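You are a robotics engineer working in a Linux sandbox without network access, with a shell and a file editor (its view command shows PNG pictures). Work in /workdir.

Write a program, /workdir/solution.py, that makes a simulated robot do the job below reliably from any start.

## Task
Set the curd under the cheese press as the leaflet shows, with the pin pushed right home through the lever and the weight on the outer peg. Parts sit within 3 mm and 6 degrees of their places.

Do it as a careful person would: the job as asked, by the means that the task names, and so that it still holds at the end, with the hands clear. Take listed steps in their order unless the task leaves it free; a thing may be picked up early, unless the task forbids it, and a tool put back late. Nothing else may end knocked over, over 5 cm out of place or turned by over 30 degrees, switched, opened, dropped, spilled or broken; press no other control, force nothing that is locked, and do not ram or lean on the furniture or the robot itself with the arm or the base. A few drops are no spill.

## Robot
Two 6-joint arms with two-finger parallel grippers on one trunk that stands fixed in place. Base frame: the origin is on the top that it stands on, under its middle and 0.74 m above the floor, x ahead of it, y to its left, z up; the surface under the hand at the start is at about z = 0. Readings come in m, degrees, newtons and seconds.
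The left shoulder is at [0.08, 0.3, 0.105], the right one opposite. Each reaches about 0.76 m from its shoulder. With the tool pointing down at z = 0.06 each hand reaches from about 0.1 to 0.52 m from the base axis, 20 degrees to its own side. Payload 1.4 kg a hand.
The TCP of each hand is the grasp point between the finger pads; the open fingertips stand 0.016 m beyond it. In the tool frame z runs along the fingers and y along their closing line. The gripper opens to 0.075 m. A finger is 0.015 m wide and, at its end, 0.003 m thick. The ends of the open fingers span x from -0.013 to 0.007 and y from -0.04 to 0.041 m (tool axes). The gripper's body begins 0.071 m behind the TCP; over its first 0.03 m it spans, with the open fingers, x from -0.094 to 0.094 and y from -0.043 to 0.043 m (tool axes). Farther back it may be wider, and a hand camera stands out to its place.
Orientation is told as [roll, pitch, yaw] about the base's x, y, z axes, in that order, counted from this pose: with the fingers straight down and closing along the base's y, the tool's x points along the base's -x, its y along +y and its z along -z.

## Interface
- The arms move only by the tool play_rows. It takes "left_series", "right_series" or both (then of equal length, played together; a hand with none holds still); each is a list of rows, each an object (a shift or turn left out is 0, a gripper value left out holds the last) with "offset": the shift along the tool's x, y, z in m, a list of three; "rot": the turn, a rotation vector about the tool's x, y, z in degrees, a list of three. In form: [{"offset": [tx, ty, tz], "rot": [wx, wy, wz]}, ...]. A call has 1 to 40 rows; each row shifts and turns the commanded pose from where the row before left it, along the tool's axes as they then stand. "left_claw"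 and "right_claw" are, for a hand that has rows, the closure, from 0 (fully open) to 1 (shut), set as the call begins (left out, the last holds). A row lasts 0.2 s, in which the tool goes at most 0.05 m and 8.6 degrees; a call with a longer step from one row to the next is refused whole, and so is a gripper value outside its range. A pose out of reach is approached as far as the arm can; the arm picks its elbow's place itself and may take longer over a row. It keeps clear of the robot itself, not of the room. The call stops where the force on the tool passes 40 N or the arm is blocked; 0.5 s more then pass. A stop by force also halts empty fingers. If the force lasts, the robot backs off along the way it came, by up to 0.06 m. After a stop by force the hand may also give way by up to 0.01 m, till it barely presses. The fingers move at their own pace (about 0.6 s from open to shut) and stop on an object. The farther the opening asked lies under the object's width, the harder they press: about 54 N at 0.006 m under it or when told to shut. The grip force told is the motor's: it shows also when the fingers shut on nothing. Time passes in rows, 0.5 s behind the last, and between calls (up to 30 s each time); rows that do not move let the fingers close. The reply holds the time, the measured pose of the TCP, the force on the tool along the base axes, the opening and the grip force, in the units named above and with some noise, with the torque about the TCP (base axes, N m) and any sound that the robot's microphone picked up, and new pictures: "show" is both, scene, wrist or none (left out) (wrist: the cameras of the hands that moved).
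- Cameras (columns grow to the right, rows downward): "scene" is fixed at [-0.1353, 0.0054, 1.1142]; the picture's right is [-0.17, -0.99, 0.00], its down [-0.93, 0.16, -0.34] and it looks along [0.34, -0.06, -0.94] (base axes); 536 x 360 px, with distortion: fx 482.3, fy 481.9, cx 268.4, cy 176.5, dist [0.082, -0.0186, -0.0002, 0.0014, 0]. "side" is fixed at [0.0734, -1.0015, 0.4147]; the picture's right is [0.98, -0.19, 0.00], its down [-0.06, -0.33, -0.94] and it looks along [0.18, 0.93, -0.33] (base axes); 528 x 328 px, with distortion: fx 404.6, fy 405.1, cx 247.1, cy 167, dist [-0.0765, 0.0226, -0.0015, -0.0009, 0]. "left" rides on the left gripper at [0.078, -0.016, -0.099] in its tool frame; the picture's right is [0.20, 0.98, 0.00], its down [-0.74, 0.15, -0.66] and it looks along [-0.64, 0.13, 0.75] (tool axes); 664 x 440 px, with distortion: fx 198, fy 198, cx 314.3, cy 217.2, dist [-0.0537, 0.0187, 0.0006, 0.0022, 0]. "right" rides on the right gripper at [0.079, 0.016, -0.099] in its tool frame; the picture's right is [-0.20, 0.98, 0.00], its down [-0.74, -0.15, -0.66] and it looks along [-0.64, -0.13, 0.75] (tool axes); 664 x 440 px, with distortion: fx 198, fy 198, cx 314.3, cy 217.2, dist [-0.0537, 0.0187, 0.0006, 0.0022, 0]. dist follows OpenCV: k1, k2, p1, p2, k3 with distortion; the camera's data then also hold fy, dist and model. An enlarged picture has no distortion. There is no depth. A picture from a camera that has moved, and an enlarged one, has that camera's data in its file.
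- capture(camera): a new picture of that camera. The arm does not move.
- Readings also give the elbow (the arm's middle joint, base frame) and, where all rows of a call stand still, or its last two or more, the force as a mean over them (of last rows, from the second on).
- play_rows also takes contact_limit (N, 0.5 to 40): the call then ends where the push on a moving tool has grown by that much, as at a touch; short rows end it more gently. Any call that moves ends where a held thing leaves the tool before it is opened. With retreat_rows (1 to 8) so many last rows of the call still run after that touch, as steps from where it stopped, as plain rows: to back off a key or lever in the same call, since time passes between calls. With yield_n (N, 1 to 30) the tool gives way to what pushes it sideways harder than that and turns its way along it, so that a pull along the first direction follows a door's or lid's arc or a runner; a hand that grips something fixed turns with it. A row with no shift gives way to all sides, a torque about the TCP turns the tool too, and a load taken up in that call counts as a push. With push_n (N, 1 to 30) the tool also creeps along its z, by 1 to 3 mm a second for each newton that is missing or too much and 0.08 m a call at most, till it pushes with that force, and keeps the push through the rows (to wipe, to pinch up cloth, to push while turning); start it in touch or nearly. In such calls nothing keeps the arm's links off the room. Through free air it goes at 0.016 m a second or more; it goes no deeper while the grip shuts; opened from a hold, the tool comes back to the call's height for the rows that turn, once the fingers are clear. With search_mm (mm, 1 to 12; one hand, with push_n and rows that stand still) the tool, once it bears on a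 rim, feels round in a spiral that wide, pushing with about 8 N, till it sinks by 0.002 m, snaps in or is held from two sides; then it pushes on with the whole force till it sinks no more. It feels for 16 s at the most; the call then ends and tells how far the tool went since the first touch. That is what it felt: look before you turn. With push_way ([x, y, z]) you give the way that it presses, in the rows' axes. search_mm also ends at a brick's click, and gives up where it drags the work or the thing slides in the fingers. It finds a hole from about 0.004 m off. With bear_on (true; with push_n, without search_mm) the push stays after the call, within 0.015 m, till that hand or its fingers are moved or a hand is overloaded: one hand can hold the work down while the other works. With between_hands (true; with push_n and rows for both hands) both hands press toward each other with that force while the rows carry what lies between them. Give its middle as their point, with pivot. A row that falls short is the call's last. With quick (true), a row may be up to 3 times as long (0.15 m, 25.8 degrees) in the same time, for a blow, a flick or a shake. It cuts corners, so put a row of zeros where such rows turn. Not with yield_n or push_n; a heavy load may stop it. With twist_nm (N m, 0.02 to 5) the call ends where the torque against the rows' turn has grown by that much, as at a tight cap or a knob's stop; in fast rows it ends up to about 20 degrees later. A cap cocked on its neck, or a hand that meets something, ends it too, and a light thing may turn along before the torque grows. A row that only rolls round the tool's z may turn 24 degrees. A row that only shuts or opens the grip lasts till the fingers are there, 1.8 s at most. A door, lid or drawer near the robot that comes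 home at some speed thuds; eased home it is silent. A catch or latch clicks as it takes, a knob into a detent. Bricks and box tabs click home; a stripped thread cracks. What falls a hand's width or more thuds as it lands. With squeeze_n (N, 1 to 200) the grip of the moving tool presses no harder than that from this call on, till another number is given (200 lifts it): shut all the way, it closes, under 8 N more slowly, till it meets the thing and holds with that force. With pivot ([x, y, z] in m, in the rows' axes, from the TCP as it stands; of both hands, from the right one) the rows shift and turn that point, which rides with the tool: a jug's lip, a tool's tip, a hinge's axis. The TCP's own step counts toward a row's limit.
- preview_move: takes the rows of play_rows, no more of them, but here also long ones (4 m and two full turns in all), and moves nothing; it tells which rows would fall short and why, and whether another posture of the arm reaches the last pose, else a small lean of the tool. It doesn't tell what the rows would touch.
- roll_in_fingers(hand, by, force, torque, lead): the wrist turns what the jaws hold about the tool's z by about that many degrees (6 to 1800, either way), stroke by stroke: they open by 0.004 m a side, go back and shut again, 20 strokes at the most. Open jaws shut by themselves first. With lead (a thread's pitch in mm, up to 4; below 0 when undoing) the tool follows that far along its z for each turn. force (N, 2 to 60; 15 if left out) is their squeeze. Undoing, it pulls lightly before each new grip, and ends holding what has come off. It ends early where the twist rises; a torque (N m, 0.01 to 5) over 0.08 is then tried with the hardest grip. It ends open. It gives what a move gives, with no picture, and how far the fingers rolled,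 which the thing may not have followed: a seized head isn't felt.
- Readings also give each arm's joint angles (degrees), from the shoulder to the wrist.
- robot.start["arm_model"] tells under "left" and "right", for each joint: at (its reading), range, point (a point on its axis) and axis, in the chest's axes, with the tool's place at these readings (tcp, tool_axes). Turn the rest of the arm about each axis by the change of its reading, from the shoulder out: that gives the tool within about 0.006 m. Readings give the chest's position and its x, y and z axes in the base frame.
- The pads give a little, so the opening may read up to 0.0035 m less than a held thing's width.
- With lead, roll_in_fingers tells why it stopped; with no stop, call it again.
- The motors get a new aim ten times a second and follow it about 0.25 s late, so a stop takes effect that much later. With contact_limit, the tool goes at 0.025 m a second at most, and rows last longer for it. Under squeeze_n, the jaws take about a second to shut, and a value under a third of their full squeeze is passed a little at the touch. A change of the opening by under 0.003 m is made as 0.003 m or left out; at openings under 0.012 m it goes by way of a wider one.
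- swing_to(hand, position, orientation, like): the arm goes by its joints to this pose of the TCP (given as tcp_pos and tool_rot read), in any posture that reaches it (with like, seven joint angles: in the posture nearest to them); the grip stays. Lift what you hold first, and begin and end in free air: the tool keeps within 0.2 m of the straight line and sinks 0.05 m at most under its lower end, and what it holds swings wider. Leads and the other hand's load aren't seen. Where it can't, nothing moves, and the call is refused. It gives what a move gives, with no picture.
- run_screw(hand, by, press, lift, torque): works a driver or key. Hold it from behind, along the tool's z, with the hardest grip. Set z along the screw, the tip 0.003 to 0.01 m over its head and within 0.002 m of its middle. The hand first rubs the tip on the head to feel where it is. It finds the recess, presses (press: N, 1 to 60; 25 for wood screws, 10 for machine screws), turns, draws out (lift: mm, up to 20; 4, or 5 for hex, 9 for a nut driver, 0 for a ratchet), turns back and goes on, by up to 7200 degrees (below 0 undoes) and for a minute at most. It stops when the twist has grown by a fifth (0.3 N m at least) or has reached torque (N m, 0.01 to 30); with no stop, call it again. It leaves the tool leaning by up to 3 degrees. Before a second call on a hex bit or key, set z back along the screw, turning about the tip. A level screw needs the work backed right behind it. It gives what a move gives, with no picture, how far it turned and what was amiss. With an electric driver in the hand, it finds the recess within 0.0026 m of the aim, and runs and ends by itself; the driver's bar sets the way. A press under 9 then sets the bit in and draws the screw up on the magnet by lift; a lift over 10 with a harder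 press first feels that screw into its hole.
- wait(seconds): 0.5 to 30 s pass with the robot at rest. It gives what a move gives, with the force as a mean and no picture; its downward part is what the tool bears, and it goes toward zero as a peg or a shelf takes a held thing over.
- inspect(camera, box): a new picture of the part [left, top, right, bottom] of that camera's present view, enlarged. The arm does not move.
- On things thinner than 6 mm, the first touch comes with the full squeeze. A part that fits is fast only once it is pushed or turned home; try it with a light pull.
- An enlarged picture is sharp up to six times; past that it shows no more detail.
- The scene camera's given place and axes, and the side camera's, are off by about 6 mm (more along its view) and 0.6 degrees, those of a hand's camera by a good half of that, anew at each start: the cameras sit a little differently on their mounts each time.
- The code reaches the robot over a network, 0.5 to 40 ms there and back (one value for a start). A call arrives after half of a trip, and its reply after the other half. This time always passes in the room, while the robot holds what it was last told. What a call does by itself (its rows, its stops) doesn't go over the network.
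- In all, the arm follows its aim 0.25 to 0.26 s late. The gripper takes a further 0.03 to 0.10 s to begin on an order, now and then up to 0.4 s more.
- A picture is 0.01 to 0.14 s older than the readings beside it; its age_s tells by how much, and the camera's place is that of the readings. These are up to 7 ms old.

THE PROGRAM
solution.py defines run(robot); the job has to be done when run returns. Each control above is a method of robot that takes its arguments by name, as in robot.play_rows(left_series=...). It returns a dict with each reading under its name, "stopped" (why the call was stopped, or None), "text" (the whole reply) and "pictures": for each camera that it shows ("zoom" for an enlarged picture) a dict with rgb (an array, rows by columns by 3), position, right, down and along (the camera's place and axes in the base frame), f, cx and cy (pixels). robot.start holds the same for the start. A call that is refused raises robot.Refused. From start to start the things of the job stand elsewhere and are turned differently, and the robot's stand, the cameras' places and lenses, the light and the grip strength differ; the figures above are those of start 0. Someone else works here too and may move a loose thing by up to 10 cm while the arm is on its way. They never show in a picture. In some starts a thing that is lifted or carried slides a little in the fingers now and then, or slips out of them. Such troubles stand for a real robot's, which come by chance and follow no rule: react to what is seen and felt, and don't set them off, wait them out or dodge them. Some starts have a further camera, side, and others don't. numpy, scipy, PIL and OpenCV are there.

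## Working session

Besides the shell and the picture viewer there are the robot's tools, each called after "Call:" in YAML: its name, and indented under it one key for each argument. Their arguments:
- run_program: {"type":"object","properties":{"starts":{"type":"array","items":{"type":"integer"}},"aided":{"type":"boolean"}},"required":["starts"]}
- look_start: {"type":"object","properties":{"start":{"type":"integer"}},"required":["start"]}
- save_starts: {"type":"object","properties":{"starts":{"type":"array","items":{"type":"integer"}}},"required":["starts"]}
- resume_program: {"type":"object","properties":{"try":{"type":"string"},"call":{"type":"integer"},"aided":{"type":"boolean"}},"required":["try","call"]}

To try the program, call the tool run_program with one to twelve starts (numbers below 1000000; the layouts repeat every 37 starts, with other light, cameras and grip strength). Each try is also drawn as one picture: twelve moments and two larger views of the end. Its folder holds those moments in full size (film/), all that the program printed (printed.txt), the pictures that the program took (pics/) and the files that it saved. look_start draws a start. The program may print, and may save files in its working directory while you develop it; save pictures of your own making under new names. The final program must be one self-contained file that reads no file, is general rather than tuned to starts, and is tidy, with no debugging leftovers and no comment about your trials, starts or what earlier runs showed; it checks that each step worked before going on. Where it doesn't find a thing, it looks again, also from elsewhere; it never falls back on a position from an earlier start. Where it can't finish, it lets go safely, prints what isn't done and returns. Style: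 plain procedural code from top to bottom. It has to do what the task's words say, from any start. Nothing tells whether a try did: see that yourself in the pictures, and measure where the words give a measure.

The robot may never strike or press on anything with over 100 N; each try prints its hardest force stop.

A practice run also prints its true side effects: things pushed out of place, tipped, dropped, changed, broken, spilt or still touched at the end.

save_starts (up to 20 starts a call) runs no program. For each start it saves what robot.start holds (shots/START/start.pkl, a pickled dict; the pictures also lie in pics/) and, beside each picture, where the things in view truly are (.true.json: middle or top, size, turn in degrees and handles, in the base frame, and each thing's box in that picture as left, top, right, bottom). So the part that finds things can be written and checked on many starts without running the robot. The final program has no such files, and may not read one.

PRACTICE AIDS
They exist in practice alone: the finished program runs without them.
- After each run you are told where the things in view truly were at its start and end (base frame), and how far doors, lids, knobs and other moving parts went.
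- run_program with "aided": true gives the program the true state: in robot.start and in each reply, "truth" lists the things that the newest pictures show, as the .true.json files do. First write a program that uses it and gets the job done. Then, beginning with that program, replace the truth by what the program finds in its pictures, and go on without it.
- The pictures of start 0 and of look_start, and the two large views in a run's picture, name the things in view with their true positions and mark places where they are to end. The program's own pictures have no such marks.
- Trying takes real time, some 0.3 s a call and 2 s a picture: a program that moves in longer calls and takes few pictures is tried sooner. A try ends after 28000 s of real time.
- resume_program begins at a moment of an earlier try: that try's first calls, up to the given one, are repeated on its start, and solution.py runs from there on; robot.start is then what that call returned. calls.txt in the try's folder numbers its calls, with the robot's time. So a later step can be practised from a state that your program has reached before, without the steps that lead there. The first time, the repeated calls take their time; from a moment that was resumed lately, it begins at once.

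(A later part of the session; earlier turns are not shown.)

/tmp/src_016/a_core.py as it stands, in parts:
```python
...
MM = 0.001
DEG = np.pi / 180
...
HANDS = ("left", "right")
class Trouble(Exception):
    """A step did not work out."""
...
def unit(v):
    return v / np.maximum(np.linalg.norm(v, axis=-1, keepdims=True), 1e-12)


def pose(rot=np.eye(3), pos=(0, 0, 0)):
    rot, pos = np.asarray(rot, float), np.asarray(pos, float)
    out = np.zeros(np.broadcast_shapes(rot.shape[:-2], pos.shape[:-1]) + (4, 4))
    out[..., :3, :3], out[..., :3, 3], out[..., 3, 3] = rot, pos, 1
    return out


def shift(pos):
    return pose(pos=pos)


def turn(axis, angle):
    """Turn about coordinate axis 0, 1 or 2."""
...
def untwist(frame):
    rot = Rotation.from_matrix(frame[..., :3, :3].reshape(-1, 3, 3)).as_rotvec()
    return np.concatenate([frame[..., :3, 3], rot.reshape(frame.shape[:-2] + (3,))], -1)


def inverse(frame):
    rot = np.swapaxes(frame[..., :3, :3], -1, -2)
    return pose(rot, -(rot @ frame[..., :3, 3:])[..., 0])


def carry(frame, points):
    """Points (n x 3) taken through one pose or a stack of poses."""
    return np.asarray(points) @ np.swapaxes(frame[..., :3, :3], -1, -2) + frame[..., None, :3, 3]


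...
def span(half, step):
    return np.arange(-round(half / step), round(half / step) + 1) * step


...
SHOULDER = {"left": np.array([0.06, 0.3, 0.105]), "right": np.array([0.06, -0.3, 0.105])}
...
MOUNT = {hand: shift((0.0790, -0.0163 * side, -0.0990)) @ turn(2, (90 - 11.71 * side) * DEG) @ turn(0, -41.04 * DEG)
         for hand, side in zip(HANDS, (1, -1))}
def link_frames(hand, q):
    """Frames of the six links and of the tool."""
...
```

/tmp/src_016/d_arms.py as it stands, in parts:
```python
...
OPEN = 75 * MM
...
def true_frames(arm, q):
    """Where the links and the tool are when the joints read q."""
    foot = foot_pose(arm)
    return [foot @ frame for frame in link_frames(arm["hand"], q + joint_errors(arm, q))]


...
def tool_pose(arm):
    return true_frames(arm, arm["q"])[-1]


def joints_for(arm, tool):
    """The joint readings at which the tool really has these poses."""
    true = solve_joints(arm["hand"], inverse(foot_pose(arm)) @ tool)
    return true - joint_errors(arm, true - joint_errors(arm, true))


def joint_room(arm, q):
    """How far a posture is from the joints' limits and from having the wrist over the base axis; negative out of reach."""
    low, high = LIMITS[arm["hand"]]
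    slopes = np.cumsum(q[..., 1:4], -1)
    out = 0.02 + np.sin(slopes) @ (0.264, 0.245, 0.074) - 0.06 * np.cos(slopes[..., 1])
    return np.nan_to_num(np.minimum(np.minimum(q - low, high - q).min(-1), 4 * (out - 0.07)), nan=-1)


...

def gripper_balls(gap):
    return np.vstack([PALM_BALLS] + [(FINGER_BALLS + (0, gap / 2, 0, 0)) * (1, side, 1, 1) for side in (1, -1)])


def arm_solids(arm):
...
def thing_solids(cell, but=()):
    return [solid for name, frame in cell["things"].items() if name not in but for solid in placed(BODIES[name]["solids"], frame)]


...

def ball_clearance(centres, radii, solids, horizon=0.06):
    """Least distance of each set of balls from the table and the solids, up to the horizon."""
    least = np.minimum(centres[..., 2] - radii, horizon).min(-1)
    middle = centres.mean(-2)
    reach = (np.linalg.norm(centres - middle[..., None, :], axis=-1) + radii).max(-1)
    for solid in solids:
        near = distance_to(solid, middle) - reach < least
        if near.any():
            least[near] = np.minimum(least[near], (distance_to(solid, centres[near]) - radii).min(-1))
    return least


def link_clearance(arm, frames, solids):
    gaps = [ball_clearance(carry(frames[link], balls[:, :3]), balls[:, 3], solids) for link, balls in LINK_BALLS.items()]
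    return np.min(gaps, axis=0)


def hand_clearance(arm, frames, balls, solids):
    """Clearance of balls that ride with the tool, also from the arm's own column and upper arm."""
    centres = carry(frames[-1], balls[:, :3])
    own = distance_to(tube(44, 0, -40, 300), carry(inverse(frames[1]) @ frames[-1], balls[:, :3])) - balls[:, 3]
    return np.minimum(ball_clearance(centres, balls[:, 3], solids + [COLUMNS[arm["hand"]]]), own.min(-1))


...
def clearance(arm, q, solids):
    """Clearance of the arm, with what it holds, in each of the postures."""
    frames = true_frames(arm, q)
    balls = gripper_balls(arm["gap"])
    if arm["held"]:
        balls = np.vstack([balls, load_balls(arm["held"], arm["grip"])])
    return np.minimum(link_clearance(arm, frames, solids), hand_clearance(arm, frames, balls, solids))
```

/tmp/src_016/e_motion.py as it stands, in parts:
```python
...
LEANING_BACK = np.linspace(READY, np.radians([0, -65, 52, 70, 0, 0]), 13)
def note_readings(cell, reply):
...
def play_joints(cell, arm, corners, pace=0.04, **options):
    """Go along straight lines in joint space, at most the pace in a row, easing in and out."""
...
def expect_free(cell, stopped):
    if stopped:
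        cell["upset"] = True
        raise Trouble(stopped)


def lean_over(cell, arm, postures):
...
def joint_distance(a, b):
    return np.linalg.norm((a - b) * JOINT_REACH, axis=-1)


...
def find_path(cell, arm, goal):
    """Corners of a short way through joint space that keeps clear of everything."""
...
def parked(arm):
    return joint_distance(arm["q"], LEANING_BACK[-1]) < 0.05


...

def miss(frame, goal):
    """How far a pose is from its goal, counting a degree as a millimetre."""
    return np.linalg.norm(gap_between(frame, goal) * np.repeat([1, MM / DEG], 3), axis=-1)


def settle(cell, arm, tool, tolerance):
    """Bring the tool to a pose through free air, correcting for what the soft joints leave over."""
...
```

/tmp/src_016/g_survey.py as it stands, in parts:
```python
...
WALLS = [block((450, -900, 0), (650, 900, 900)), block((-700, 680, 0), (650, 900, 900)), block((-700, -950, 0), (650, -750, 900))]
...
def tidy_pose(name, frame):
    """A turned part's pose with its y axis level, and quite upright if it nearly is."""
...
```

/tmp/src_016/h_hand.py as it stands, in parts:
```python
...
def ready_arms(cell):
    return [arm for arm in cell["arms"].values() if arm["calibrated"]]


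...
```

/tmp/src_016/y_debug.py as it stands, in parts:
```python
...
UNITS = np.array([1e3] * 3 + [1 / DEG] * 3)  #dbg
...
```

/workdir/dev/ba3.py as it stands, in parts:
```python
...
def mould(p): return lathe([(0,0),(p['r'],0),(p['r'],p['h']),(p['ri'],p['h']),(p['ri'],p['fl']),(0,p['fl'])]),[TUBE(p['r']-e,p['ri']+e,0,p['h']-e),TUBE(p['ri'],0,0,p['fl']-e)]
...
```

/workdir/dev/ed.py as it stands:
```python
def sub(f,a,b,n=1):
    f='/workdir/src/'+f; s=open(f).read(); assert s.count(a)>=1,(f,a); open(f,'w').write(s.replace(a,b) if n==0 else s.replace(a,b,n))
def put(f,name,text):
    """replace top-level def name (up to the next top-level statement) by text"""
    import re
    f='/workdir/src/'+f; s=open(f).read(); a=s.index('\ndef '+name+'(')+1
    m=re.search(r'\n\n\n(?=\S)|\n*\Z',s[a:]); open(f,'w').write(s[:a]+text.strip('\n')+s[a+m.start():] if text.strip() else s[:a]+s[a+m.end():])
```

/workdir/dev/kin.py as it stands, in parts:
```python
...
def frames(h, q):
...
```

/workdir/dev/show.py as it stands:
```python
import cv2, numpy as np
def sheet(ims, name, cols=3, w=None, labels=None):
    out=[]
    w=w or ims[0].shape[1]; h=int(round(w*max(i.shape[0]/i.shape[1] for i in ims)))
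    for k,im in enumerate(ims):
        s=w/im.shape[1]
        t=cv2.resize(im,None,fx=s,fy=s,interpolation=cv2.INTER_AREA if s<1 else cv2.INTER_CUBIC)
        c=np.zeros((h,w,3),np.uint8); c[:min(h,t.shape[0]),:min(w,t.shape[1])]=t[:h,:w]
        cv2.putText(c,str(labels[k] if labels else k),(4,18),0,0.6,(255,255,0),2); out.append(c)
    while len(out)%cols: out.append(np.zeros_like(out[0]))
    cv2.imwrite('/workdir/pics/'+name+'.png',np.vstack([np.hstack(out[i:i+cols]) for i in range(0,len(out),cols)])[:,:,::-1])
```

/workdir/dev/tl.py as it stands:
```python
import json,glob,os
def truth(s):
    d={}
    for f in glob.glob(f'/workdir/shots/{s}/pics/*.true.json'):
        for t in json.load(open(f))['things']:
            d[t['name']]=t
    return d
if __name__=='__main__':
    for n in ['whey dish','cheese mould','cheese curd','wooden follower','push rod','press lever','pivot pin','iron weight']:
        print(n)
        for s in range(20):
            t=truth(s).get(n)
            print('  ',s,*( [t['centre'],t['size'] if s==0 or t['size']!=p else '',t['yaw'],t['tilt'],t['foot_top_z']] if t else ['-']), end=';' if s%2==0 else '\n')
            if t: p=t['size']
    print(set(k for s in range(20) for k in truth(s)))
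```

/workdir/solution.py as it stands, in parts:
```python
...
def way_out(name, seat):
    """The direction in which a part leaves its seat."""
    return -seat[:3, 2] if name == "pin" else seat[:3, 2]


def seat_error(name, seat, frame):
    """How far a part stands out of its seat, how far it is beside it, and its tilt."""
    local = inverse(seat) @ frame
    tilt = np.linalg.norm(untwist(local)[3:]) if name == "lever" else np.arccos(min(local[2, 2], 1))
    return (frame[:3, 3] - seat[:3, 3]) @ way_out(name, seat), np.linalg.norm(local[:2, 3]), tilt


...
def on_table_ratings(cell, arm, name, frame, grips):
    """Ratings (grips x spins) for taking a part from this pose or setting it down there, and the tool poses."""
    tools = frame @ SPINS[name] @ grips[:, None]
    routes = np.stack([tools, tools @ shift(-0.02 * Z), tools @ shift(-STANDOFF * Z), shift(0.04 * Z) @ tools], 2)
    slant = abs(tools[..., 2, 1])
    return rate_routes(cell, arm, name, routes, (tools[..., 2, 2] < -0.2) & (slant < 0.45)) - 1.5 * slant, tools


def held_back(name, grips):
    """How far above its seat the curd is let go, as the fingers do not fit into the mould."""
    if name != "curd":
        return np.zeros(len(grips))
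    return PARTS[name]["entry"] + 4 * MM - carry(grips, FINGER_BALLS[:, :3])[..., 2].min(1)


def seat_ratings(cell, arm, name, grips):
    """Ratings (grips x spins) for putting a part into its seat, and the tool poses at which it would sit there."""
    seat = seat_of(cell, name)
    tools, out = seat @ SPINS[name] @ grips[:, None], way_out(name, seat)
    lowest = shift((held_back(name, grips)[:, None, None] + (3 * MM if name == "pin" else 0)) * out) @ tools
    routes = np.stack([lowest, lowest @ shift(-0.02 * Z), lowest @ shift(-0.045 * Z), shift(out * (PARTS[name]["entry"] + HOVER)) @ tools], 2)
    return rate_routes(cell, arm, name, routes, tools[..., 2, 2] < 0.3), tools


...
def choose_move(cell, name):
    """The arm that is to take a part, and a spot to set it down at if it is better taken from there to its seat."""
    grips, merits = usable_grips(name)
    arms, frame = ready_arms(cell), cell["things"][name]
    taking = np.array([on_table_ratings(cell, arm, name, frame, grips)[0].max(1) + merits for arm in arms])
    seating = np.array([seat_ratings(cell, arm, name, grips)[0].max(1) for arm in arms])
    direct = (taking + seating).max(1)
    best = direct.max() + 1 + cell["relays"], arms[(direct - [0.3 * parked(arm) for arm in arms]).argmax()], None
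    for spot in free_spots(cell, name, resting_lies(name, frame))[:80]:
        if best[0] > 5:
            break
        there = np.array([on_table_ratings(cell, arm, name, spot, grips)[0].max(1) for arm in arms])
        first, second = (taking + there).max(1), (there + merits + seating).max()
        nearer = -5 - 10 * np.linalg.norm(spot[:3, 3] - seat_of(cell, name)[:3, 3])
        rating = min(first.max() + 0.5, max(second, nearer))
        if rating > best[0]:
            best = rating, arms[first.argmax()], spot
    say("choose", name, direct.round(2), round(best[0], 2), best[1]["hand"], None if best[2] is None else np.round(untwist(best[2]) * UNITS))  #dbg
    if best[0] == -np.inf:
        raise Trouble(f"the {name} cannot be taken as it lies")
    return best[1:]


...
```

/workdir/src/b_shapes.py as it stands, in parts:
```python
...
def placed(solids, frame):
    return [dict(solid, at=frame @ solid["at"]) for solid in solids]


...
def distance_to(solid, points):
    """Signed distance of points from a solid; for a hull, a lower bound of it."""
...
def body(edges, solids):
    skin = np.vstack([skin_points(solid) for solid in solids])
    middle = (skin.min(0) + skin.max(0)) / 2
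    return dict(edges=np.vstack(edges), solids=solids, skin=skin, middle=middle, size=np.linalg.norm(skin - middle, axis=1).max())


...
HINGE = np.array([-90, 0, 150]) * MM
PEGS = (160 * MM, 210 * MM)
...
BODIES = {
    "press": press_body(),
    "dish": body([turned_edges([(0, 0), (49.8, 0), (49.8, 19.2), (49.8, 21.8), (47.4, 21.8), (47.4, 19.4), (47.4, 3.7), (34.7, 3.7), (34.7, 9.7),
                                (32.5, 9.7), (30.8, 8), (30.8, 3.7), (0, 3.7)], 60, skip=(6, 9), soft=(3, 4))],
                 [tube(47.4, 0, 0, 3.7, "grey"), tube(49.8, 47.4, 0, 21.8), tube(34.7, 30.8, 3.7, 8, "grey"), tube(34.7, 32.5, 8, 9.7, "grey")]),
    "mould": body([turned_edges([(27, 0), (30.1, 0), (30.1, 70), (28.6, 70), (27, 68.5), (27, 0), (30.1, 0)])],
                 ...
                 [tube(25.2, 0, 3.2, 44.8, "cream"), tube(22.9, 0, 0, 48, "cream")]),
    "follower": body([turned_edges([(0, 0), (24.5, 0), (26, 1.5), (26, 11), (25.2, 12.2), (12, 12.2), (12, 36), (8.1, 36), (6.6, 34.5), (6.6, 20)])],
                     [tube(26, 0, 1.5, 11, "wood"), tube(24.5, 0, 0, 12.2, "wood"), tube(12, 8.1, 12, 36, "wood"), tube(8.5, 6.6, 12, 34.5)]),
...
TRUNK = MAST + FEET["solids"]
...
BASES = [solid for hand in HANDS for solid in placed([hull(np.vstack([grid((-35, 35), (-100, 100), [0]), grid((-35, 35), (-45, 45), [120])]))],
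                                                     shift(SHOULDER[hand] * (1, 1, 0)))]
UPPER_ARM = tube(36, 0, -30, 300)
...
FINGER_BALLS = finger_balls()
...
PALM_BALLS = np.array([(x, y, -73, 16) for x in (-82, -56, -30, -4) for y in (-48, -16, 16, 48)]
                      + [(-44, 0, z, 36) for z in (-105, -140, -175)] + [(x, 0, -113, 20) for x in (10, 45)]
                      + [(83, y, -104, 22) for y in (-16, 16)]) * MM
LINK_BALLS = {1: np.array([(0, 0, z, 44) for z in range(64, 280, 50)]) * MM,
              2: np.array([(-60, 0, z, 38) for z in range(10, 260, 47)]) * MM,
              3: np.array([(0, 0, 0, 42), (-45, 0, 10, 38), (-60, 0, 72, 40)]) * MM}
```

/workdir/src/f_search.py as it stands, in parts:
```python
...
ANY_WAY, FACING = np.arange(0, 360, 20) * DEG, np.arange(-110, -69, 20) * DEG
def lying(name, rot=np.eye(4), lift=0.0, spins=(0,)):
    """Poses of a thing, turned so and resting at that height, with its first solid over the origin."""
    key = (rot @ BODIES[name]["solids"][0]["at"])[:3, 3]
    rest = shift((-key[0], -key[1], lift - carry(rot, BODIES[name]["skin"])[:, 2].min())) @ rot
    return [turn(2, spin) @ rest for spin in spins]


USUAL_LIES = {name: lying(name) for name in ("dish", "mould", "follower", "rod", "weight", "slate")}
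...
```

```bash
cd /workdir/dev; cat > /tmp/e1.py <<'E'
from ed import *
sub('d_arms.py','''    return np.vstack([PALM_BALLS] + [(FINGER_BALLS + (0, gap / 2, 0, 0)) * (1, side, 1, 1) for side in (1, -1)])''',
'''    return np.vstack([PALM_BALLS, finger_pair(gap)])''')
sub('d_arms.py','''def gripper_balls(gap):''','''def finger_pair(gap):
    finger = FINGER_BALLS + np.multiply.outer(gap, (0, 0.5, 0, 0))[..., None, :]
    return np.concatenate([finger, finger * (1, -1, 1, 1)], -2)


def gripper_balls(gap):''')
put('d_arms.py','ball_clearance','''
def ball_clearance(frames, balls, solids, horizon=0.06):
    """Least distance of the balls, in each of the frames, from the table and the solids, up to the horizon."""
    centres = carry(frames, balls[..., :3])
    radii = np.broadcast_to(balls[..., 3], centres.shape[:-1])
    least = np.minimum(centres[..., 2] - radii, horizon).min(-1)
    middle = centres.mean(-2)
    reach = (np.linalg.norm(centres - middle[..., None, :], axis=-1) + radii).max(-1)
    for solid in solids:
        near = distance_to(solid, middle) - reach < least
        if near.any():
            least[near] = np.minimum(least[near], (distance_to(solid, centres[near]) - radii[near]).min(-1))
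    return least
''')
put('d_arms.py','link_clearance','''
def link_clearance(frames, solids):
    return np.min([ball_clearance(frames[link], balls, solids) for link, balls in LINK_BALLS.items()], axis=0)
''')
put('d_arms.py','hand_clearance','''
def own_clearance(frames, balls):
    """Clearance of balls that ride with the tool from the arm's own upper arm and from the arms' bases."""
    upper = distance_to(UPPER_ARM, carry(inverse(frames[1]) @ frames[-1], balls[..., :3]))
    bases = [distance_to(base, carry(frames[-1], balls[..., :3])) for base in BASES]
    return (np.min(bases + [upper], axis=0) - balls[..., 3]).min(-1)
''')
sub('d_arms.py','''    return np.minimum(link_clearance(arm, frames, solids), hand_clearance(arm, frames, balls, solids))''',
'''    return np.min([link_clearance(frames, solids), own_clearance(frames, balls), ball_clearance(frames[-1], balls, solids)], axis=0)''')

put('e_motion.py','play','''
def rows_through(arm, tools):
    tools = np.concatenate([[arm["read"]], tools])
    return [dict(offset=step[:3].tolist(), rot=np.degrees(step[3:]).tolist()) for step in untwist(inverse(tools[:-1]) @ tools[1:])]


def play(cell, arm, tools, **options):
    """Take the tool through poses, given as the arm reads them. Tells why it stopped, if it did."""
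    rows = rows_through(arm, tools)
    for first in range(0, len(rows), 40):
        reply = cell["robot"].play_rows(**{arm["hand"] + "_series": rows[first:first + 40]}, **options)
        note_readings(cell, reply)
        if reply["stopped"]:
            return reply["stopped"]
    return None


def robot_agrees(cell, arm, tool):
    """Ask the robot whether it would take the tool to this pose, or would keep it off its own body."""
    before, goal = joints_for(arm, np.array([tool @ shift(-0.04 * Z), tool]))
    q = np.vstack([np.linspace(arm["q"], before, 17)[1:], np.linspace(before, goal, 5)[1:]])
    text = cell["robot"].preview_move(**{arm["hand"] + "_series": rows_through(arm, link_frames(arm["hand"], q)[-1])})["text"]
    return "no clear posture" not in text or f"{len(q)} (" not in text
''')
put('e_motion.py','travel','''
def stand_up(cell, arm):
    if arm["q"][1] < -35 * DEG and joint_room(arm, arm["q"]) < -0.2:
        lean_over(cell, arm, LEANING_BACK[::-1])


def travel(cell, arm, goal):
    """Go through free air to a posture."""
    stand_up(cell, arm)
    for _ in range(3):
        expect_free(cell, play_joints(cell, arm, find_path(cell, arm, goal), 0.025 if arm["held"] else 0.04))
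        if joint_distance(arm["q"], goal) < 0.03:
            return
    raise Trouble(f"the {arm['hand']} arm does not get where it should")
''')
put('e_motion.py','miss','''
def miss(frame, goal):
    """How far a pose is from its goal, counting a degree as a millimetre."""
    angle = np.arccos((((frame[..., :3, :3] * goal[..., :3, :3]).sum((-1, -2)) - 1) / 2).clip(-1, 1))
    return np.hypot(np.linalg.norm(frame[..., :3, 3] - goal[..., :3, 3], axis=-1), angle * MM / DEG)
''')
E
python /tmp/e1.py; sed -n 1,200p /workdir/runs/016_start8/log.txt | grep -n "pin\|weight" | head -0; grep -v "^\[v\|misfit\|^calibrate" /workdir/runs/016_start8/log.txt | sed -n '/===== lever/,$p' | cut -c1-130 | head -60
```

```text
===== lever
choose lever [-inf 5.32] 6.32 right None
checkpoint 205 lever
plan lever right 5.32 [ -6.  30.  90.  62. -30. -95.]
look lever 0.76 [-7.5 -0.5 15.2  0.9 -1.5  0.7] [ 441.7 -300.6   36.5]
plan lever right 5.27 [ -7.  27.  92.  63. -31. -96.]
settle [ 0.   -0.67 -0.23 -0.12  0.16  0.01] 3
feel [ 0.1 -0.  -1.7  0.1 -0.  -0.1] [ 0.3 -0.1  0.8] None
closed lever 0.0137 [-0.3  0.5 -0.6  0.1 -0.   0.3]
grip lever 0.69 [-2.   1.8  2.2 -0.1 -1.7  0.1] 0.0137
seat 2.85
press 0.8 [-0.9  0.5  0.2  0.   0.   0.1]
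grip lever 0.76 [ 0.4 -0.  -0.2  0.1  0.3  0.1] 0.0137
settle [ 0.   -0.12  0.03  0.24 -0.15 -0.01] 2
feel [ 0.3  0.3 -0.4 -0.3 -0.1  0.2] [4.4 3.7 5.1] None
grip lever 0.76 [-0.1  0.1 -0.6  0.2 -2.2 -0.1] 0.0137
inside lever [5.4 0.5 2.4]
press 0.77 [ 0.9  0.2  0.1  0.1 -0.  -0.2]
placed lever 0.44 0.69 [-1.9 -0.6  5.8  0.6  2.4 -0. ]
seated lever [5.8 2.  2.4]
TROUBLE the lever does not seem to sit right
press 0.8 [ 0.8 -0.3 -0.2 -0.  -0.  -0.2]
placed lever 0.38 0.76 [-1.7  0.  -1.1 -0.6  0.1 -0.4]
seated lever [-1.1  1.7  0.7]
===== pin
choose pin [-inf -inf] 5.21 right [ 369. -385.   10.  123.   22. -111.]
checkpoint 229 pin
plan pin right 4.9 [ 16.  -6. 134.  42. -27. -71.]
look pin 0.74 [-0.9  1.2 -0.8 -0.5  0.2 -1.8] [ 288.3 -217.     7.5]
plan pin right 4.77 [ 16.  -6. 135.  41. -26. -68.]
settle [-0.76 -0.05  0.11  0.08  0.06  0.14] 4
feel [ 1.8  0.2 -1.2  0.  -0.1 -0.1] [ 0.5 -1.   1.4] None
feel [ 0.7 -0.3  0.8  0.1 -0.2 -0.1] [-3.  -0.6  0.4] None
closed pin 0.0184 [ 0.1  0.5  0.7  0.1 -0.1  0.2]
grip pin 0.71 [ 0.3  0.6 -1.   0.1  6.3  0.2] 0.0184
grip pin 0.78 [-0.5 -0.   1.9  0.2  3.8  0.4] 0.0184
settle [ 0.01  0.16  1.31 -0.16 -0.45  0.39] 1
feel [-0.8  0.1 -1.6 -0.1 -0.2  0.2] [-1.2  0.8  4.8] None
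===== pin
choose pin [-inf 5.28] 7.28 right None
checkpoint 247 pin
plan pin right 5.28 [-10.  26.  96.  59.   0. -28.]
look pin 0.67 [ 0.   0.1 -0.4 -0.5  1.1  0.5] [ 357.2 -389.2    9.3]
plan pin right 5.18 [-10.  28.  95.  60.   1. -29.]
settle [ 0.3  -0.07 -0.55  0.09 -0.12  0.13] 2
feel [ 0.3  0.3 -0.1  0.1 -0.1 -0.1] [ 0.1 -0.5  2.4] None
closed pin 0.0187 [ 0.4  0.5  0.6 -0.  -0.2 -0.1]
grip pin 0.94 [ 0.1  0.5  0.6  0.   2.8 -0.3] 0.0187
seat 2.36
press 0.68 [ 1.3 -0.3  0.4 -0.  -0.2 -0.2]
grip pin 0.97 [ 0.3  0.2 -0.4 -0.1 -1.2  0.3] 0.0187
settle [-0.37 -0.19  0.06  0.3  -0.14  0.05] 4
feel [ 0.5  0.2  0.2  0.1 -0.6  0.3] [-2.5 -6.1 -4.2] None
grip pin 0.69 [-5.5  0.   2.3 -0.  65.4 -0. ] 0.0187
inside pin [11.3  5.4 64.8]
press 0.91 [ 0.3  0.2  1.1  0.   0.1 -0. ]
grip pin 0.85 [-3.2  1.   7.6 -0.3 -5.2 -0.3] 0.0187
settle [12.55  2.18 -2.18  0.18 30.28  8.15] 4
TROUBLE the right arm does not get where it should
grip pin 0.73 [ 1.3 -0.1 -5.2  0.  -7.3  0. ] 0.0187Traceback (most recent call last):
  File "/tmp/e1.py", line 1, in <module>
    from ed import *
ModuleNotFoundError: No module named 'ed'
```

```bash
cd /workdir/dev; export PYTHONPATH=/workdir/dev; python /tmp/e1.py; cat > /workdir/src/i_plan.py <<'E'
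# ---------------------------------------------------------------- the parts, and how to hold them

def hold(merit, width, point, depth, ways=np.eye(4)):
    """Grips (tool poses in a part's frame) that close on a point of it, so far up the fingers, with any lean. In mm."""
    pad = np.array([1.25 - depth / 2, 0, 16 - depth]) * MM
    grips = (shift(np.array(point) * MM) @ ways).reshape(-1, 1, 4, 4) @ turn(1, np.arange(0, 360, 10) * DEG) @ shift(-pad)
    return [(grip, width * MM, merit) for grip in grips.reshape(-1, 4, 4)]


def part(host, seat, entry, squeeze, mass, *holds):
    """A part goes into its seat on the host over the last stretch (entry, in mm) of its way there."""
    return dict(host=host, seat=seat, entry=entry * MM, squeeze=squeeze, mass=mass, holds=[np.array(c) for c in zip(*sum(holds, []))])


BY_ENDS = turn(0, 90 * DEG)
EITHER_WAY = turn(2, np.radians([0, 180]))
PARTS = {
    "dish": part("press", shift(20 * MM * Z), 6, 30, 0.1, hold(0, 3.5, (0, 48.7, 15), 7), hold(0, 3.5, (0, -48.7, 15), 7)),
    "mould": part("dish", shift(3.7 * MM * Z), 19, 25, 0.1, hold(0, 60, (0, 0, 52), 12), hold(-0.15, 60, (0, 0, 59), 7),
                  hold(-1, 3.5, (0, 28.5, 61), 8), hold(-1, 3.5, (0, -28.5, 61), 8)),
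    "curd": part("mould", np.eye(4), 70, 4, 0.1, hold(0, 50.4, (0, 0, 41), 6), hold(-2, 48, (0, 0, 24), 4, BY_ENDS)),
    "follower": part("mould", shift(48 * MM * Z), 22, 30, 0.03, hold(0, 24, (0, 0, 29), 7), hold(-0.1, 24, (0, 0, 31), 4),
                     hold(-1.5, 52, (0, 0, 7), 4)),
    "rod": part("follower", shift(22 * MM * Z), 14, 30, 0.08, hold(0, 24, (0, 0, 41), 8), hold(-0.1, 24, (0, 0, 41), 5),
                hold(-0.7, 18, (0, 0, 24), 5), hold(-2, 44, (0, 0, 22), 5, BY_ENDS)),
    "lever": part("press", shift(HINGE), 30, 50, 0.1, *[hold(-abs(x - 105) / 100, 14, (x, 0, 0), 7, EITHER_WAY) for x in (60, 80, 100, 120)],
                  hold(-0.5, 22, (100, 0, 0), 5, BY_ENDS @ EITHER_WAY)),
    "pin": part("press", shift(HINGE - 19.5 * MM * Y) @ turn(0, -np.pi / 2), 47, 60, 0.03, hold(0, 20, (0, 0, -12), 7),
                hold(-0.1, 20, (0, 0, -12), 4), hold(-0.7, 8, (0, 0, 12), 4), hold(-2, 67, (0, 0, 13.6), 6, BY_ENDS)),
    "weight": part("lever", shift((PEGS[1], 0, 14 * MM)), 16, 60, 0.5, hold(0, 45, (0, 0, 26), 14), hold(-0.2, 45, (0, 0, 30), 9),
                   hold(-2, 45, (0, 0, 22.5), 12, BY_ENDS)),
}
SPINS = {name: turn(2, np.arange(0, 1 if name == "lever" else 360, 15) * DEG) for name in PARTS}
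# Tool poses, in the pin's frame, at which the shut fingertips meet the back of its head.
PUSHES = shift(-20 * MM * Z) @ turn(1, span(60, 15) * DEG) @ shift(np.array([-1, 0, -16]) * MM)
HOVER = 12 * MM
STANDOFF = 60 * MM


def opening(width):
    return np.minimum(OPEN, width + 13 * MM)


def holding(arm):
    return 0.6 * arm["width"] < arm["gap"] < arm["width"] + 3.5 * MM


def held_grip(arm):
    return inverse(arm["grip"])[None], np.array([arm["width"]])


def seat_of(cell, name):
    return cell["things"][PARTS[name]["host"]] @ PARTS[name]["seat"]


def middle_of(name, frame):
    return carry(frame, [BODIES[name]["middle"]])[..., 0, :]


def way_out(name, seat):
    """The direction in which a part leaves its seat."""
    return -seat[:3, 2] if name == "pin" else seat[:3, 2]


def seat_error(name, seat, frame):
    """How far a part stands out of its seat, how far it is beside it, and its tilt."""
    local = inverse(seat) @ frame
    tilt = np.linalg.norm(untwist(local)[3:]) if name == "lever" else np.arccos(min(local[2, 2], 1))
    return (frame[:3, 3] - seat[:3, 3]) @ way_out(name, seat), np.linalg.norm(local[:2, 3]), tilt


def rate_routes(cell, arm, name, routes, able, gaps):
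    """How comfortable it is for the arm to pass through each row of tool poses (grips x spins); -inf if it cannot."""
    scores = np.full(able.shape, -np.inf)
    q = joints_for(arm, routes[able])
    room = joint_room(arm, q).min(-1)
    able[able] = room > 3 * DEG
    if able.any():
        q, room, tools = q[room > 3 * DEG], room[room > 3 * DEG], routes[able][:, 0]
        other = cell["arms"][HANDS[arm["hand"] == "left"]]
        solids = TRUNK + cell["walls"] + arm_solids(dict(other, q=LEANING_BACK[-1])) + thing_solids(cell, [name])
        frames = true_frames(arm, q.reshape(-1, 6))
        pairs = finger_pair(np.repeat(gaps[able.nonzero()[0]], q.shape[1]))
        own = np.minimum(own_clearance(frames, pairs), own_clearance(frames, PALM_BALLS)) + 8 * MM
        rest = np.min([link_clearance(frames, solids), ball_clearance(frames[-1], PALM_BALLS, solids), own], axis=0)
        fingers, rest = [values.reshape(len(q), -1).min(1) for values in (ball_clearance(frames[-1], pairs, solids, 0.01), rest)]
        ease = np.minimum(room / (15 * DEG), 1) + np.minimum(fingers / (5 * MM), 1) + np.minimum(rest / 0.025, 1)
        strain = abs(q[:, 0, 4:] * (0.15, 0.08)).sum(1) + 0.3 * abs(np.arccos(-tools[:, 2, 2].clip(-1, 1)) - 20 * DEG)
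        strain += 3 * (np.linalg.norm(tools[:, :3, 3] - SHOULDER[arm["hand"]], axis=1) - 0.42).clip(0)
        for shunned, reach, cost in arm["shunned"]:
            strain += np.where(miss(tools, shunned) < reach, cost, 0)
        scores[able] = np.where((fingers > 0.8 * MM) & (rest > 7 * MM), ease - strain, -np.inf)
    return scores


def on_table_ratings(cell, arm, name, frame, grips, widths):
    """Ratings (grips x spins) for taking a part from this pose or setting it down there, and the tool poses."""
    tools = frame @ SPINS[name] @ grips[:, None]
    routes = np.stack([tools, tools @ shift(-0.02 * Z), tools @ shift(-STANDOFF * Z), shift(0.04 * Z) @ tools], 2)
    slant = abs(tools[..., 2, 1])
    return rate_routes(cell, arm, name, routes, (tools[..., 2, 2] < -0.2) & (slant < 0.55), opening(widths)) - 1.5 * slant, tools


def held_back(name, grips):
    """How far above its seat the curd is let go, as the fingers do not fit into the mould."""
    if name != "curd":
        return np.zeros(len(grips))
    return PARTS[name]["entry"] + 4 * MM - carry(grips, FINGER_BALLS[:, :3])[..., 2].min(1)


def seat_ratings(cell, arm, name, grips, widths):
    """Ratings (grips x spins) for putting a part into its seat, and the tool poses at which it would sit there."""
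    seat, entry, short = seat_of(cell, name), PARTS[name]["entry"], held_back(name, grips)
    tools, out = seat @ SPINS[name] @ grips[:, None], way_out(name, seat)
    lowest = shift((short[:, None, None] + (3 * MM if name == "pin" else 0)) * out) @ tools
    routes = np.stack([lowest, lowest @ shift(-0.02 * Z), lowest @ shift(-0.045 * Z), shift(out * (entry + HOVER)) @ tools], 2)
    # The hand's camera must see the part partly from its side, and the part must be well in before it is let go.
    end_on = abs(unit(carry(grips, [MOUNT[arm["hand"]][:3, 3]])[:, 0] - BODIES[name]["middle"])[:, 2]) * (name == "pin")
    able = (tools[..., 2, 2] < 0.3) & ((short < 0.75 * entry) & (abs(grips[:, 2, 1]) < 0.7))[:, None]
    return rate_routes(cell, arm, name, routes, able, opening(widths)) - 6 * (end_on - 0.75).clip(0)[:, None], tools


def usable_holds(name):
    """The grips in which only the fingers' pads meet the part, with their widths and merits."""
    grips, widths, merits = PARTS[name]["holds"]
    solids, lifted = placed(BODIES[name]["solids"], shift(Z)), shift(Z) @ grips
    free = np.min([ball_clearance(lifted @ shift(-back * Z), balls, solids)
                   for back in (0, 0.02) for balls in (PALM_BALLS, finger_pair(opening(widths)))], axis=0) > 1.5 * MM
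    return grips[free], widths[free], merits[free]


def best_agreed(cell, arm, scores, tools):
    """The index of the best-rated tool pose to which the robot agrees, or None."""
    scores = scores.copy()
    stand_up(cell, arm)
    for _ in range(40):
        best = np.unravel_index(scores.argmax(), scores.shape)
        if scores[best] == -np.inf:
            break
        if robot_agrees(cell, arm, tools[best]):
            say("plan", arm["hand"], round(scores[best], 2), best[0], np.degrees(joints_for(arm, tools[best])).round(), "vetoes", _)  #dbg
            return best
        arm["shunned"].append((tools[best], 16 * MM, np.inf))
        scores[miss(tools, tools[best]) < 16 * MM] = -np.inf
    return None


def plan_take(cell, arm, name, spot, nearby):
    """The best tool pose for taking a part in order to put it into its seat, or down at a spot, and the part's width there."""
    grips, widths, merits = usable_holds(name)
    taking, tools = on_table_ratings(cell, arm, name, cell["things"][name], grips, widths)
    putting, _ = seat_ratings(cell, arm, name, grips, widths) if spot is None else on_table_ratings(cell, arm, name, spot, grips, widths)
    scores = taking + (putting.max(1) + merits)[:, None]
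    if nearby:
        scores -= 0.4 * (miss(pose(tools[..., :3, :3]), pose(tool_pose(arm)[:3, :3])) > 8 * MM)
    best = best_agreed(cell, arm, scores, tools)
    if best is None:
        raise Trouble(f"the {name} cannot be taken as planned")
    return tools[best], widths[best[0]]


def free_spots(cell, name, lies, near):
    """Poses on the table in which a part would lie well clear of everything, roughly in order of their distance from a point."""
    places = cell["dice"].uniform((0.1, -0.45, 0), (0.5, 0.45, 0), (900, 3))
    places = places[np.argsort(np.linalg.norm(places - near, axis=1) + cell["dice"].uniform(0, 0.25, len(places)))]
    frames = shift(places) @ np.array(lies)[cell["dice"].integers(len(lies), size=len(places))]
    skin = carry(frames, BODIES[name]["skin"][::3])
    solids = TRUNK + BASES + cell["walls"] + thing_solids(cell, [name])
    return frames[np.min([distance_to(solid, skin).min(1) for solid in solids], axis=0) > 0.025]


def steady_lies(name):
    return USUAL_LIES[name][:len(ANY_WAY) if name in ("lever", "pin") else 1]


def side_lies(name, frame):
    """Lies on its side, for a part that is not the right way up."""
    return lying(name, turn(1, (83 if name == "rod" else 90) * DEG), spins=ANY_WAY) if frame[2, 2] < 0.7 and name != "lever" else []


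def choose_move(cell, name, later):
    """The arm that is to take a part, and a spot to set it down at if it is better taken from there to its seat.

    Later is the cell as it will be at the part's turn.
    """
    grips, widths, merits = usable_holds(name)
    arms, frame, seat = ready_arms(cell), cell["things"][name], seat_of(later, name)[:3, 3]

    def taking(state, at):
        return np.array([on_table_ratings(state, arm, name, at, grips, widths)[0].max(1) for arm in arms])

    seating = np.array([seat_ratings(later, arm, name, grips, widths)[0].max(1) for arm in arms]) + merits
    now = taking(cell, frame)
    direct = ((now if later is cell else taking(later, frame)) + seating).max(1)
    best = direct.max() + 1.5 + cell["relays"], arms[(direct - [0.3 * parked(arm) for arm in arms]).argmax()], None
    for lies, count, cost in ((steady_lies(name), 60, 0), (side_lies(name, frame), 30, 2)):
        if lies and best[0] < 5 - cost and now.max() > -np.inf:
            for tried, spot in enumerate(free_spots(later, name, lies, (frame[:3, 3] + seat) / 2)[:count]):
                there = taking(later, spot)
                first, second = (now + there + merits).max(1), (there + seating).max()
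                rating = min(first.max() + 0.5, max(second, -5 - 10 * np.linalg.norm(spot[:3, 3] - seat))) - cost
                if rating > best[0]:
                    best = rating, arms[first.argmax()], spot
                if best[0] > 5.5 - 0.04 * tried:
                    break
    say("choose", name, direct.round(2), round(best[0], 2), best[1]["hand"], None if best[2] is None else np.round(untwist(best[2]) * UNITS))  #dbg
    return (None, None) if best[0] == -np.inf else best[1:]


E
cat > t_plan.py <<'E'
from load import *
def say(*a):
    if a[0]=='choose': print('   ',*a[1:],'%.0fs'%(time.time()-t0))
for s in map(int,sys.argv[1:]):
    cell=pickle.load(open(f'/tmp/cell{s}.pkl','rb')); cell.update(walls=placed(WALLS,shift(cell['things']['press'][:3,3])),relays=0,dice=np.random.default_rng(0)); print(s)
    for a in cell['arms'].values(): a.update(calibrated=True,shunned=[])
    for n in PARTS:
        cell['things'][n]=tidy_pose(n,cell['things'][n]); cell['relays']=0
        for k in range(3):
            t0=time.time()
            arm,spot=choose_move(cell,n,cell)
            if spot is None: break
            cell['things'][n]=spot; cell['relays']+=1
        cell['things'][n]=seat_of(cell,n)
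E
ls /tmp/cell*.pkl | wc -l; (python t_plan.py 0 1 2 3 4 > /tmp/a.txt 2>&1 &  python t_plan.py 5 6 7 8 9 > /tmp/b.txt 2>&1; wait); cat /tmp/a.txt /tmp/b.txt | cut -c1-110 | awk '{printf "%s%s", $0, (/^[0-9]/||/None/&&length($0)<60)?" |":"\n"}' | tr -s ' '
```

```text
10
Traceback (most recent call last):
 File "/workdir/dev/t_plan.py", line 1, in <module>
 from load import *
 File "/workdir/dev/load.py", line 2, in <module>
 for _f in sorted(glob.glob('/workdir/src/[a-y]_*.py')): exec(compile(open(_f).read(), _f, 'exec'))
 ~~~~^^^^^^^^^^^^^^^^^^^^^^^^^^^^^^^^^^^^^^
 File "/workdir/src/a_core.py", line 6, in <module>
 import cv2
ModuleNotFoundError: No module named 'cv2'
Traceback (most recent call last):
 File "/workdir/dev/t_plan.py", line 1, in <module>
 from load import *
 File "/workdir/dev/load.py", line 2, in <module>
 for _f in sorted(glob.glob('/workdir/src/[a-y]_*.py')): exec(compile(open(_f).read(), _f, 'exec'))
 ~~~~^^^^^^^^^^^^^^^^^^^^^^^^^^^^^^^^^^^^^^
 File "/workdir/src/a_core.py", line 6, in <module>
 import cv2
ModuleNotFoundError: No module named 'cv2'
```

```bash
cd /workdir/dev; cat > tp.sh <<'E'
(python t_plan.py 0 1 2 3 4 > /tmp/a.txt 2>&1 &  python t_plan.py 5 6 7 8 9 > /tmp/b.txt 2>&1; wait); cat /tmp/a.txt /tmp/b.txt | cut -c1-110 | awk '/^[0-9]/{printf "\n"} {printf "%s |", $0}' | tr -s ' ' | sed 's/ None//g'
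E
bash tp.sh
```

```text
0 |
1 |
2 |
3 |
4 |
5 |
6 |
7 |
8 |
9 |
```

```bash
cd /workdir/dev; sed -i 's/^for s in map/import load; load.say=say\nfor s in map/' t_plan.py; time bash tp.sh
```

```text
0 | dish [ 5.6 -inf] 7.1 left 0s | mould [5.1 5.78] 7.28 right 1s | curd [5.16 4.84] 6.66 left 0s | follower [-inf 5.82] 7.32 right 1s | rod [5.6 5.22] 7.1 left 1s | lever [-inf -inf] 4.81 right [ 418. -53. 11. -0. -0. -100.] 1s | lever [4.08 4.81] 7.31 right 0s | pin [-inf 3.64] 5.14 right 1s | weight [-inf 5.74] 7.24 right 0s |
1 | dish [5.56 5.53] 7.06 left 0s | mould [5.45 5.73] 7.23 right 1s | curd [4.93 3.61] 6.43 left 0s | follower [4.04 4.63] 6.13 right 1s | rod [5.98 5.97] 7.48 left 1s | lever [-inf 4.03] 5.53 right 0s | pin [-inf 5.13] 6.63 right 1s | weight [-inf 5.87] 7.37 right 0s |
2 | dish [ 5.4 -inf] 6.9 left 0s | mould [5.09 5.26] 6.76 right 1s | curd [5.05 5.74] 7.24 right 0s | follower [5.17 5.82] 7.32 right 1s | rod [-inf 5.95] 7.45 right 1s | lever [-inf -inf] 4.28 right [ 241. -284. 11. -0. -0. -120.] 2s | lever [-inf 4.28] 6.78 right 0s | pin [-inf 4.54] 6.04 right 1s | weight [-inf 5.86] 7.36 right 0s |
3 | dish [ 5.7 -inf] 7.2 left 0s | mould [5.21 5.5 ] 7.0 right 1s | curd [5.38 5.63] 7.13 right 0s | follower [5.64 5.91] 7.41 right 1s | rod [5.99 5.79] 7.49 left 1s | lever [-inf 4.82] 6.32 right 0s | pin [-inf 4.65] 6.15 right 1s | weight [5.16 4. ] 6.66 left 0s |
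4 | dish [4.96 5.62] 7.12 right 0s | mould [5.07 5.19] 6.69 left 1s | curd [ 5.1 -inf] 6.6 left 0s | follower [-inf 5.91] 7.41 right 1s | rod [-inf 5.74] 7.24 right 1s | lever [-inf 3.98] 5.48 right 0s | pin [-inf 3.91] 5.41 right 1s | weight [3.98 5.07] 6.57 right 0s |
5 | dish [5.38 4.38] 6.88 left 0s | mould [5.08 5.79] 7.29 right 1s | curd [5.02 5.66] 7.16 right 0s | follower [4.99 5.34] 6.84 right 1s | rod [-inf 5.98] 7.48 right 1s | lever [-inf -inf] 4.57 right [ 444. -228. 11. -0. -0. -100.] 2s | lever [-inf 4.57] 7.07 right 0s | pin [-inf 4.68] 6.18 right 1s | weight [-inf 5.85] 7.35 right 0s |
6 | dish [5.17 5.25] 6.75 left 0s | mould [5.46 5.8 ] 7.3 right 1s | curd [5.29 4.26] 6.79 left 0s | follower [5.39 5.85] 7.35 right 1s | rod [-inf 5.92] 7.42 right 1s | lever [-inf 4.2] 5.7 right 0s | pin [-inf -inf] -inf left 1s | weight [-inf 5.83] 7.33 right 0s |
7 | dish [5.34 5.11] 6.84 left 0s | mould [5.08 5.69] 7.19 right 1s | curd [4.94 4.37] 6.44 left 0s | follower [4.57 5.84] 7.34 right 1s | rod [4.93 4.67] 6.43 left 1s | lever [-inf -inf] 4.51 right [ 173. -27. 11. -0. -0. -100.] 2s | lever [4.52 4.18] 7.02 left 0s | pin [-inf 4.89] 6.39 right 1s | weight [-inf 5.87] 7.37 right 0s |
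8 | dish [5.28 5.19] 6.78 left 0s | mould [5.57 -inf] 7.07 left 1s | curd [5.25 4.99] 6.75 left 0s | follower [-inf 5.93] 7.43 right 1s | rod [5.15 5.97] 7.47 right 1s | lever [-inf 3.91] 5.41 right 0s | pin [-inf -inf] 4.99 right [ 169. -110. 10. 77. 64. -77.] 6s | pin [4.08 4.99] 7.49 right 1s | weight [3.4 5.87] 7.37 right 0s |
9 | dish [ 5.6 -inf] 7.1 left 0s | mould [4.98 4.63] 6.48 left 1s | curd [5.51 5.71] 7.21 right 0s | follower [5.27 4.99] 6.77 left 1s | rod [5.98 5.98] 7.48 left 1s | lever [4.14 4.26] 5.76 right 0s | pin [4.68 5.04] 6.54 right 1s | weight [4.25 5.87] 7.37 right 0s |
real	0m32.643s
user	0m56.318s
sys	0m2.166s
```

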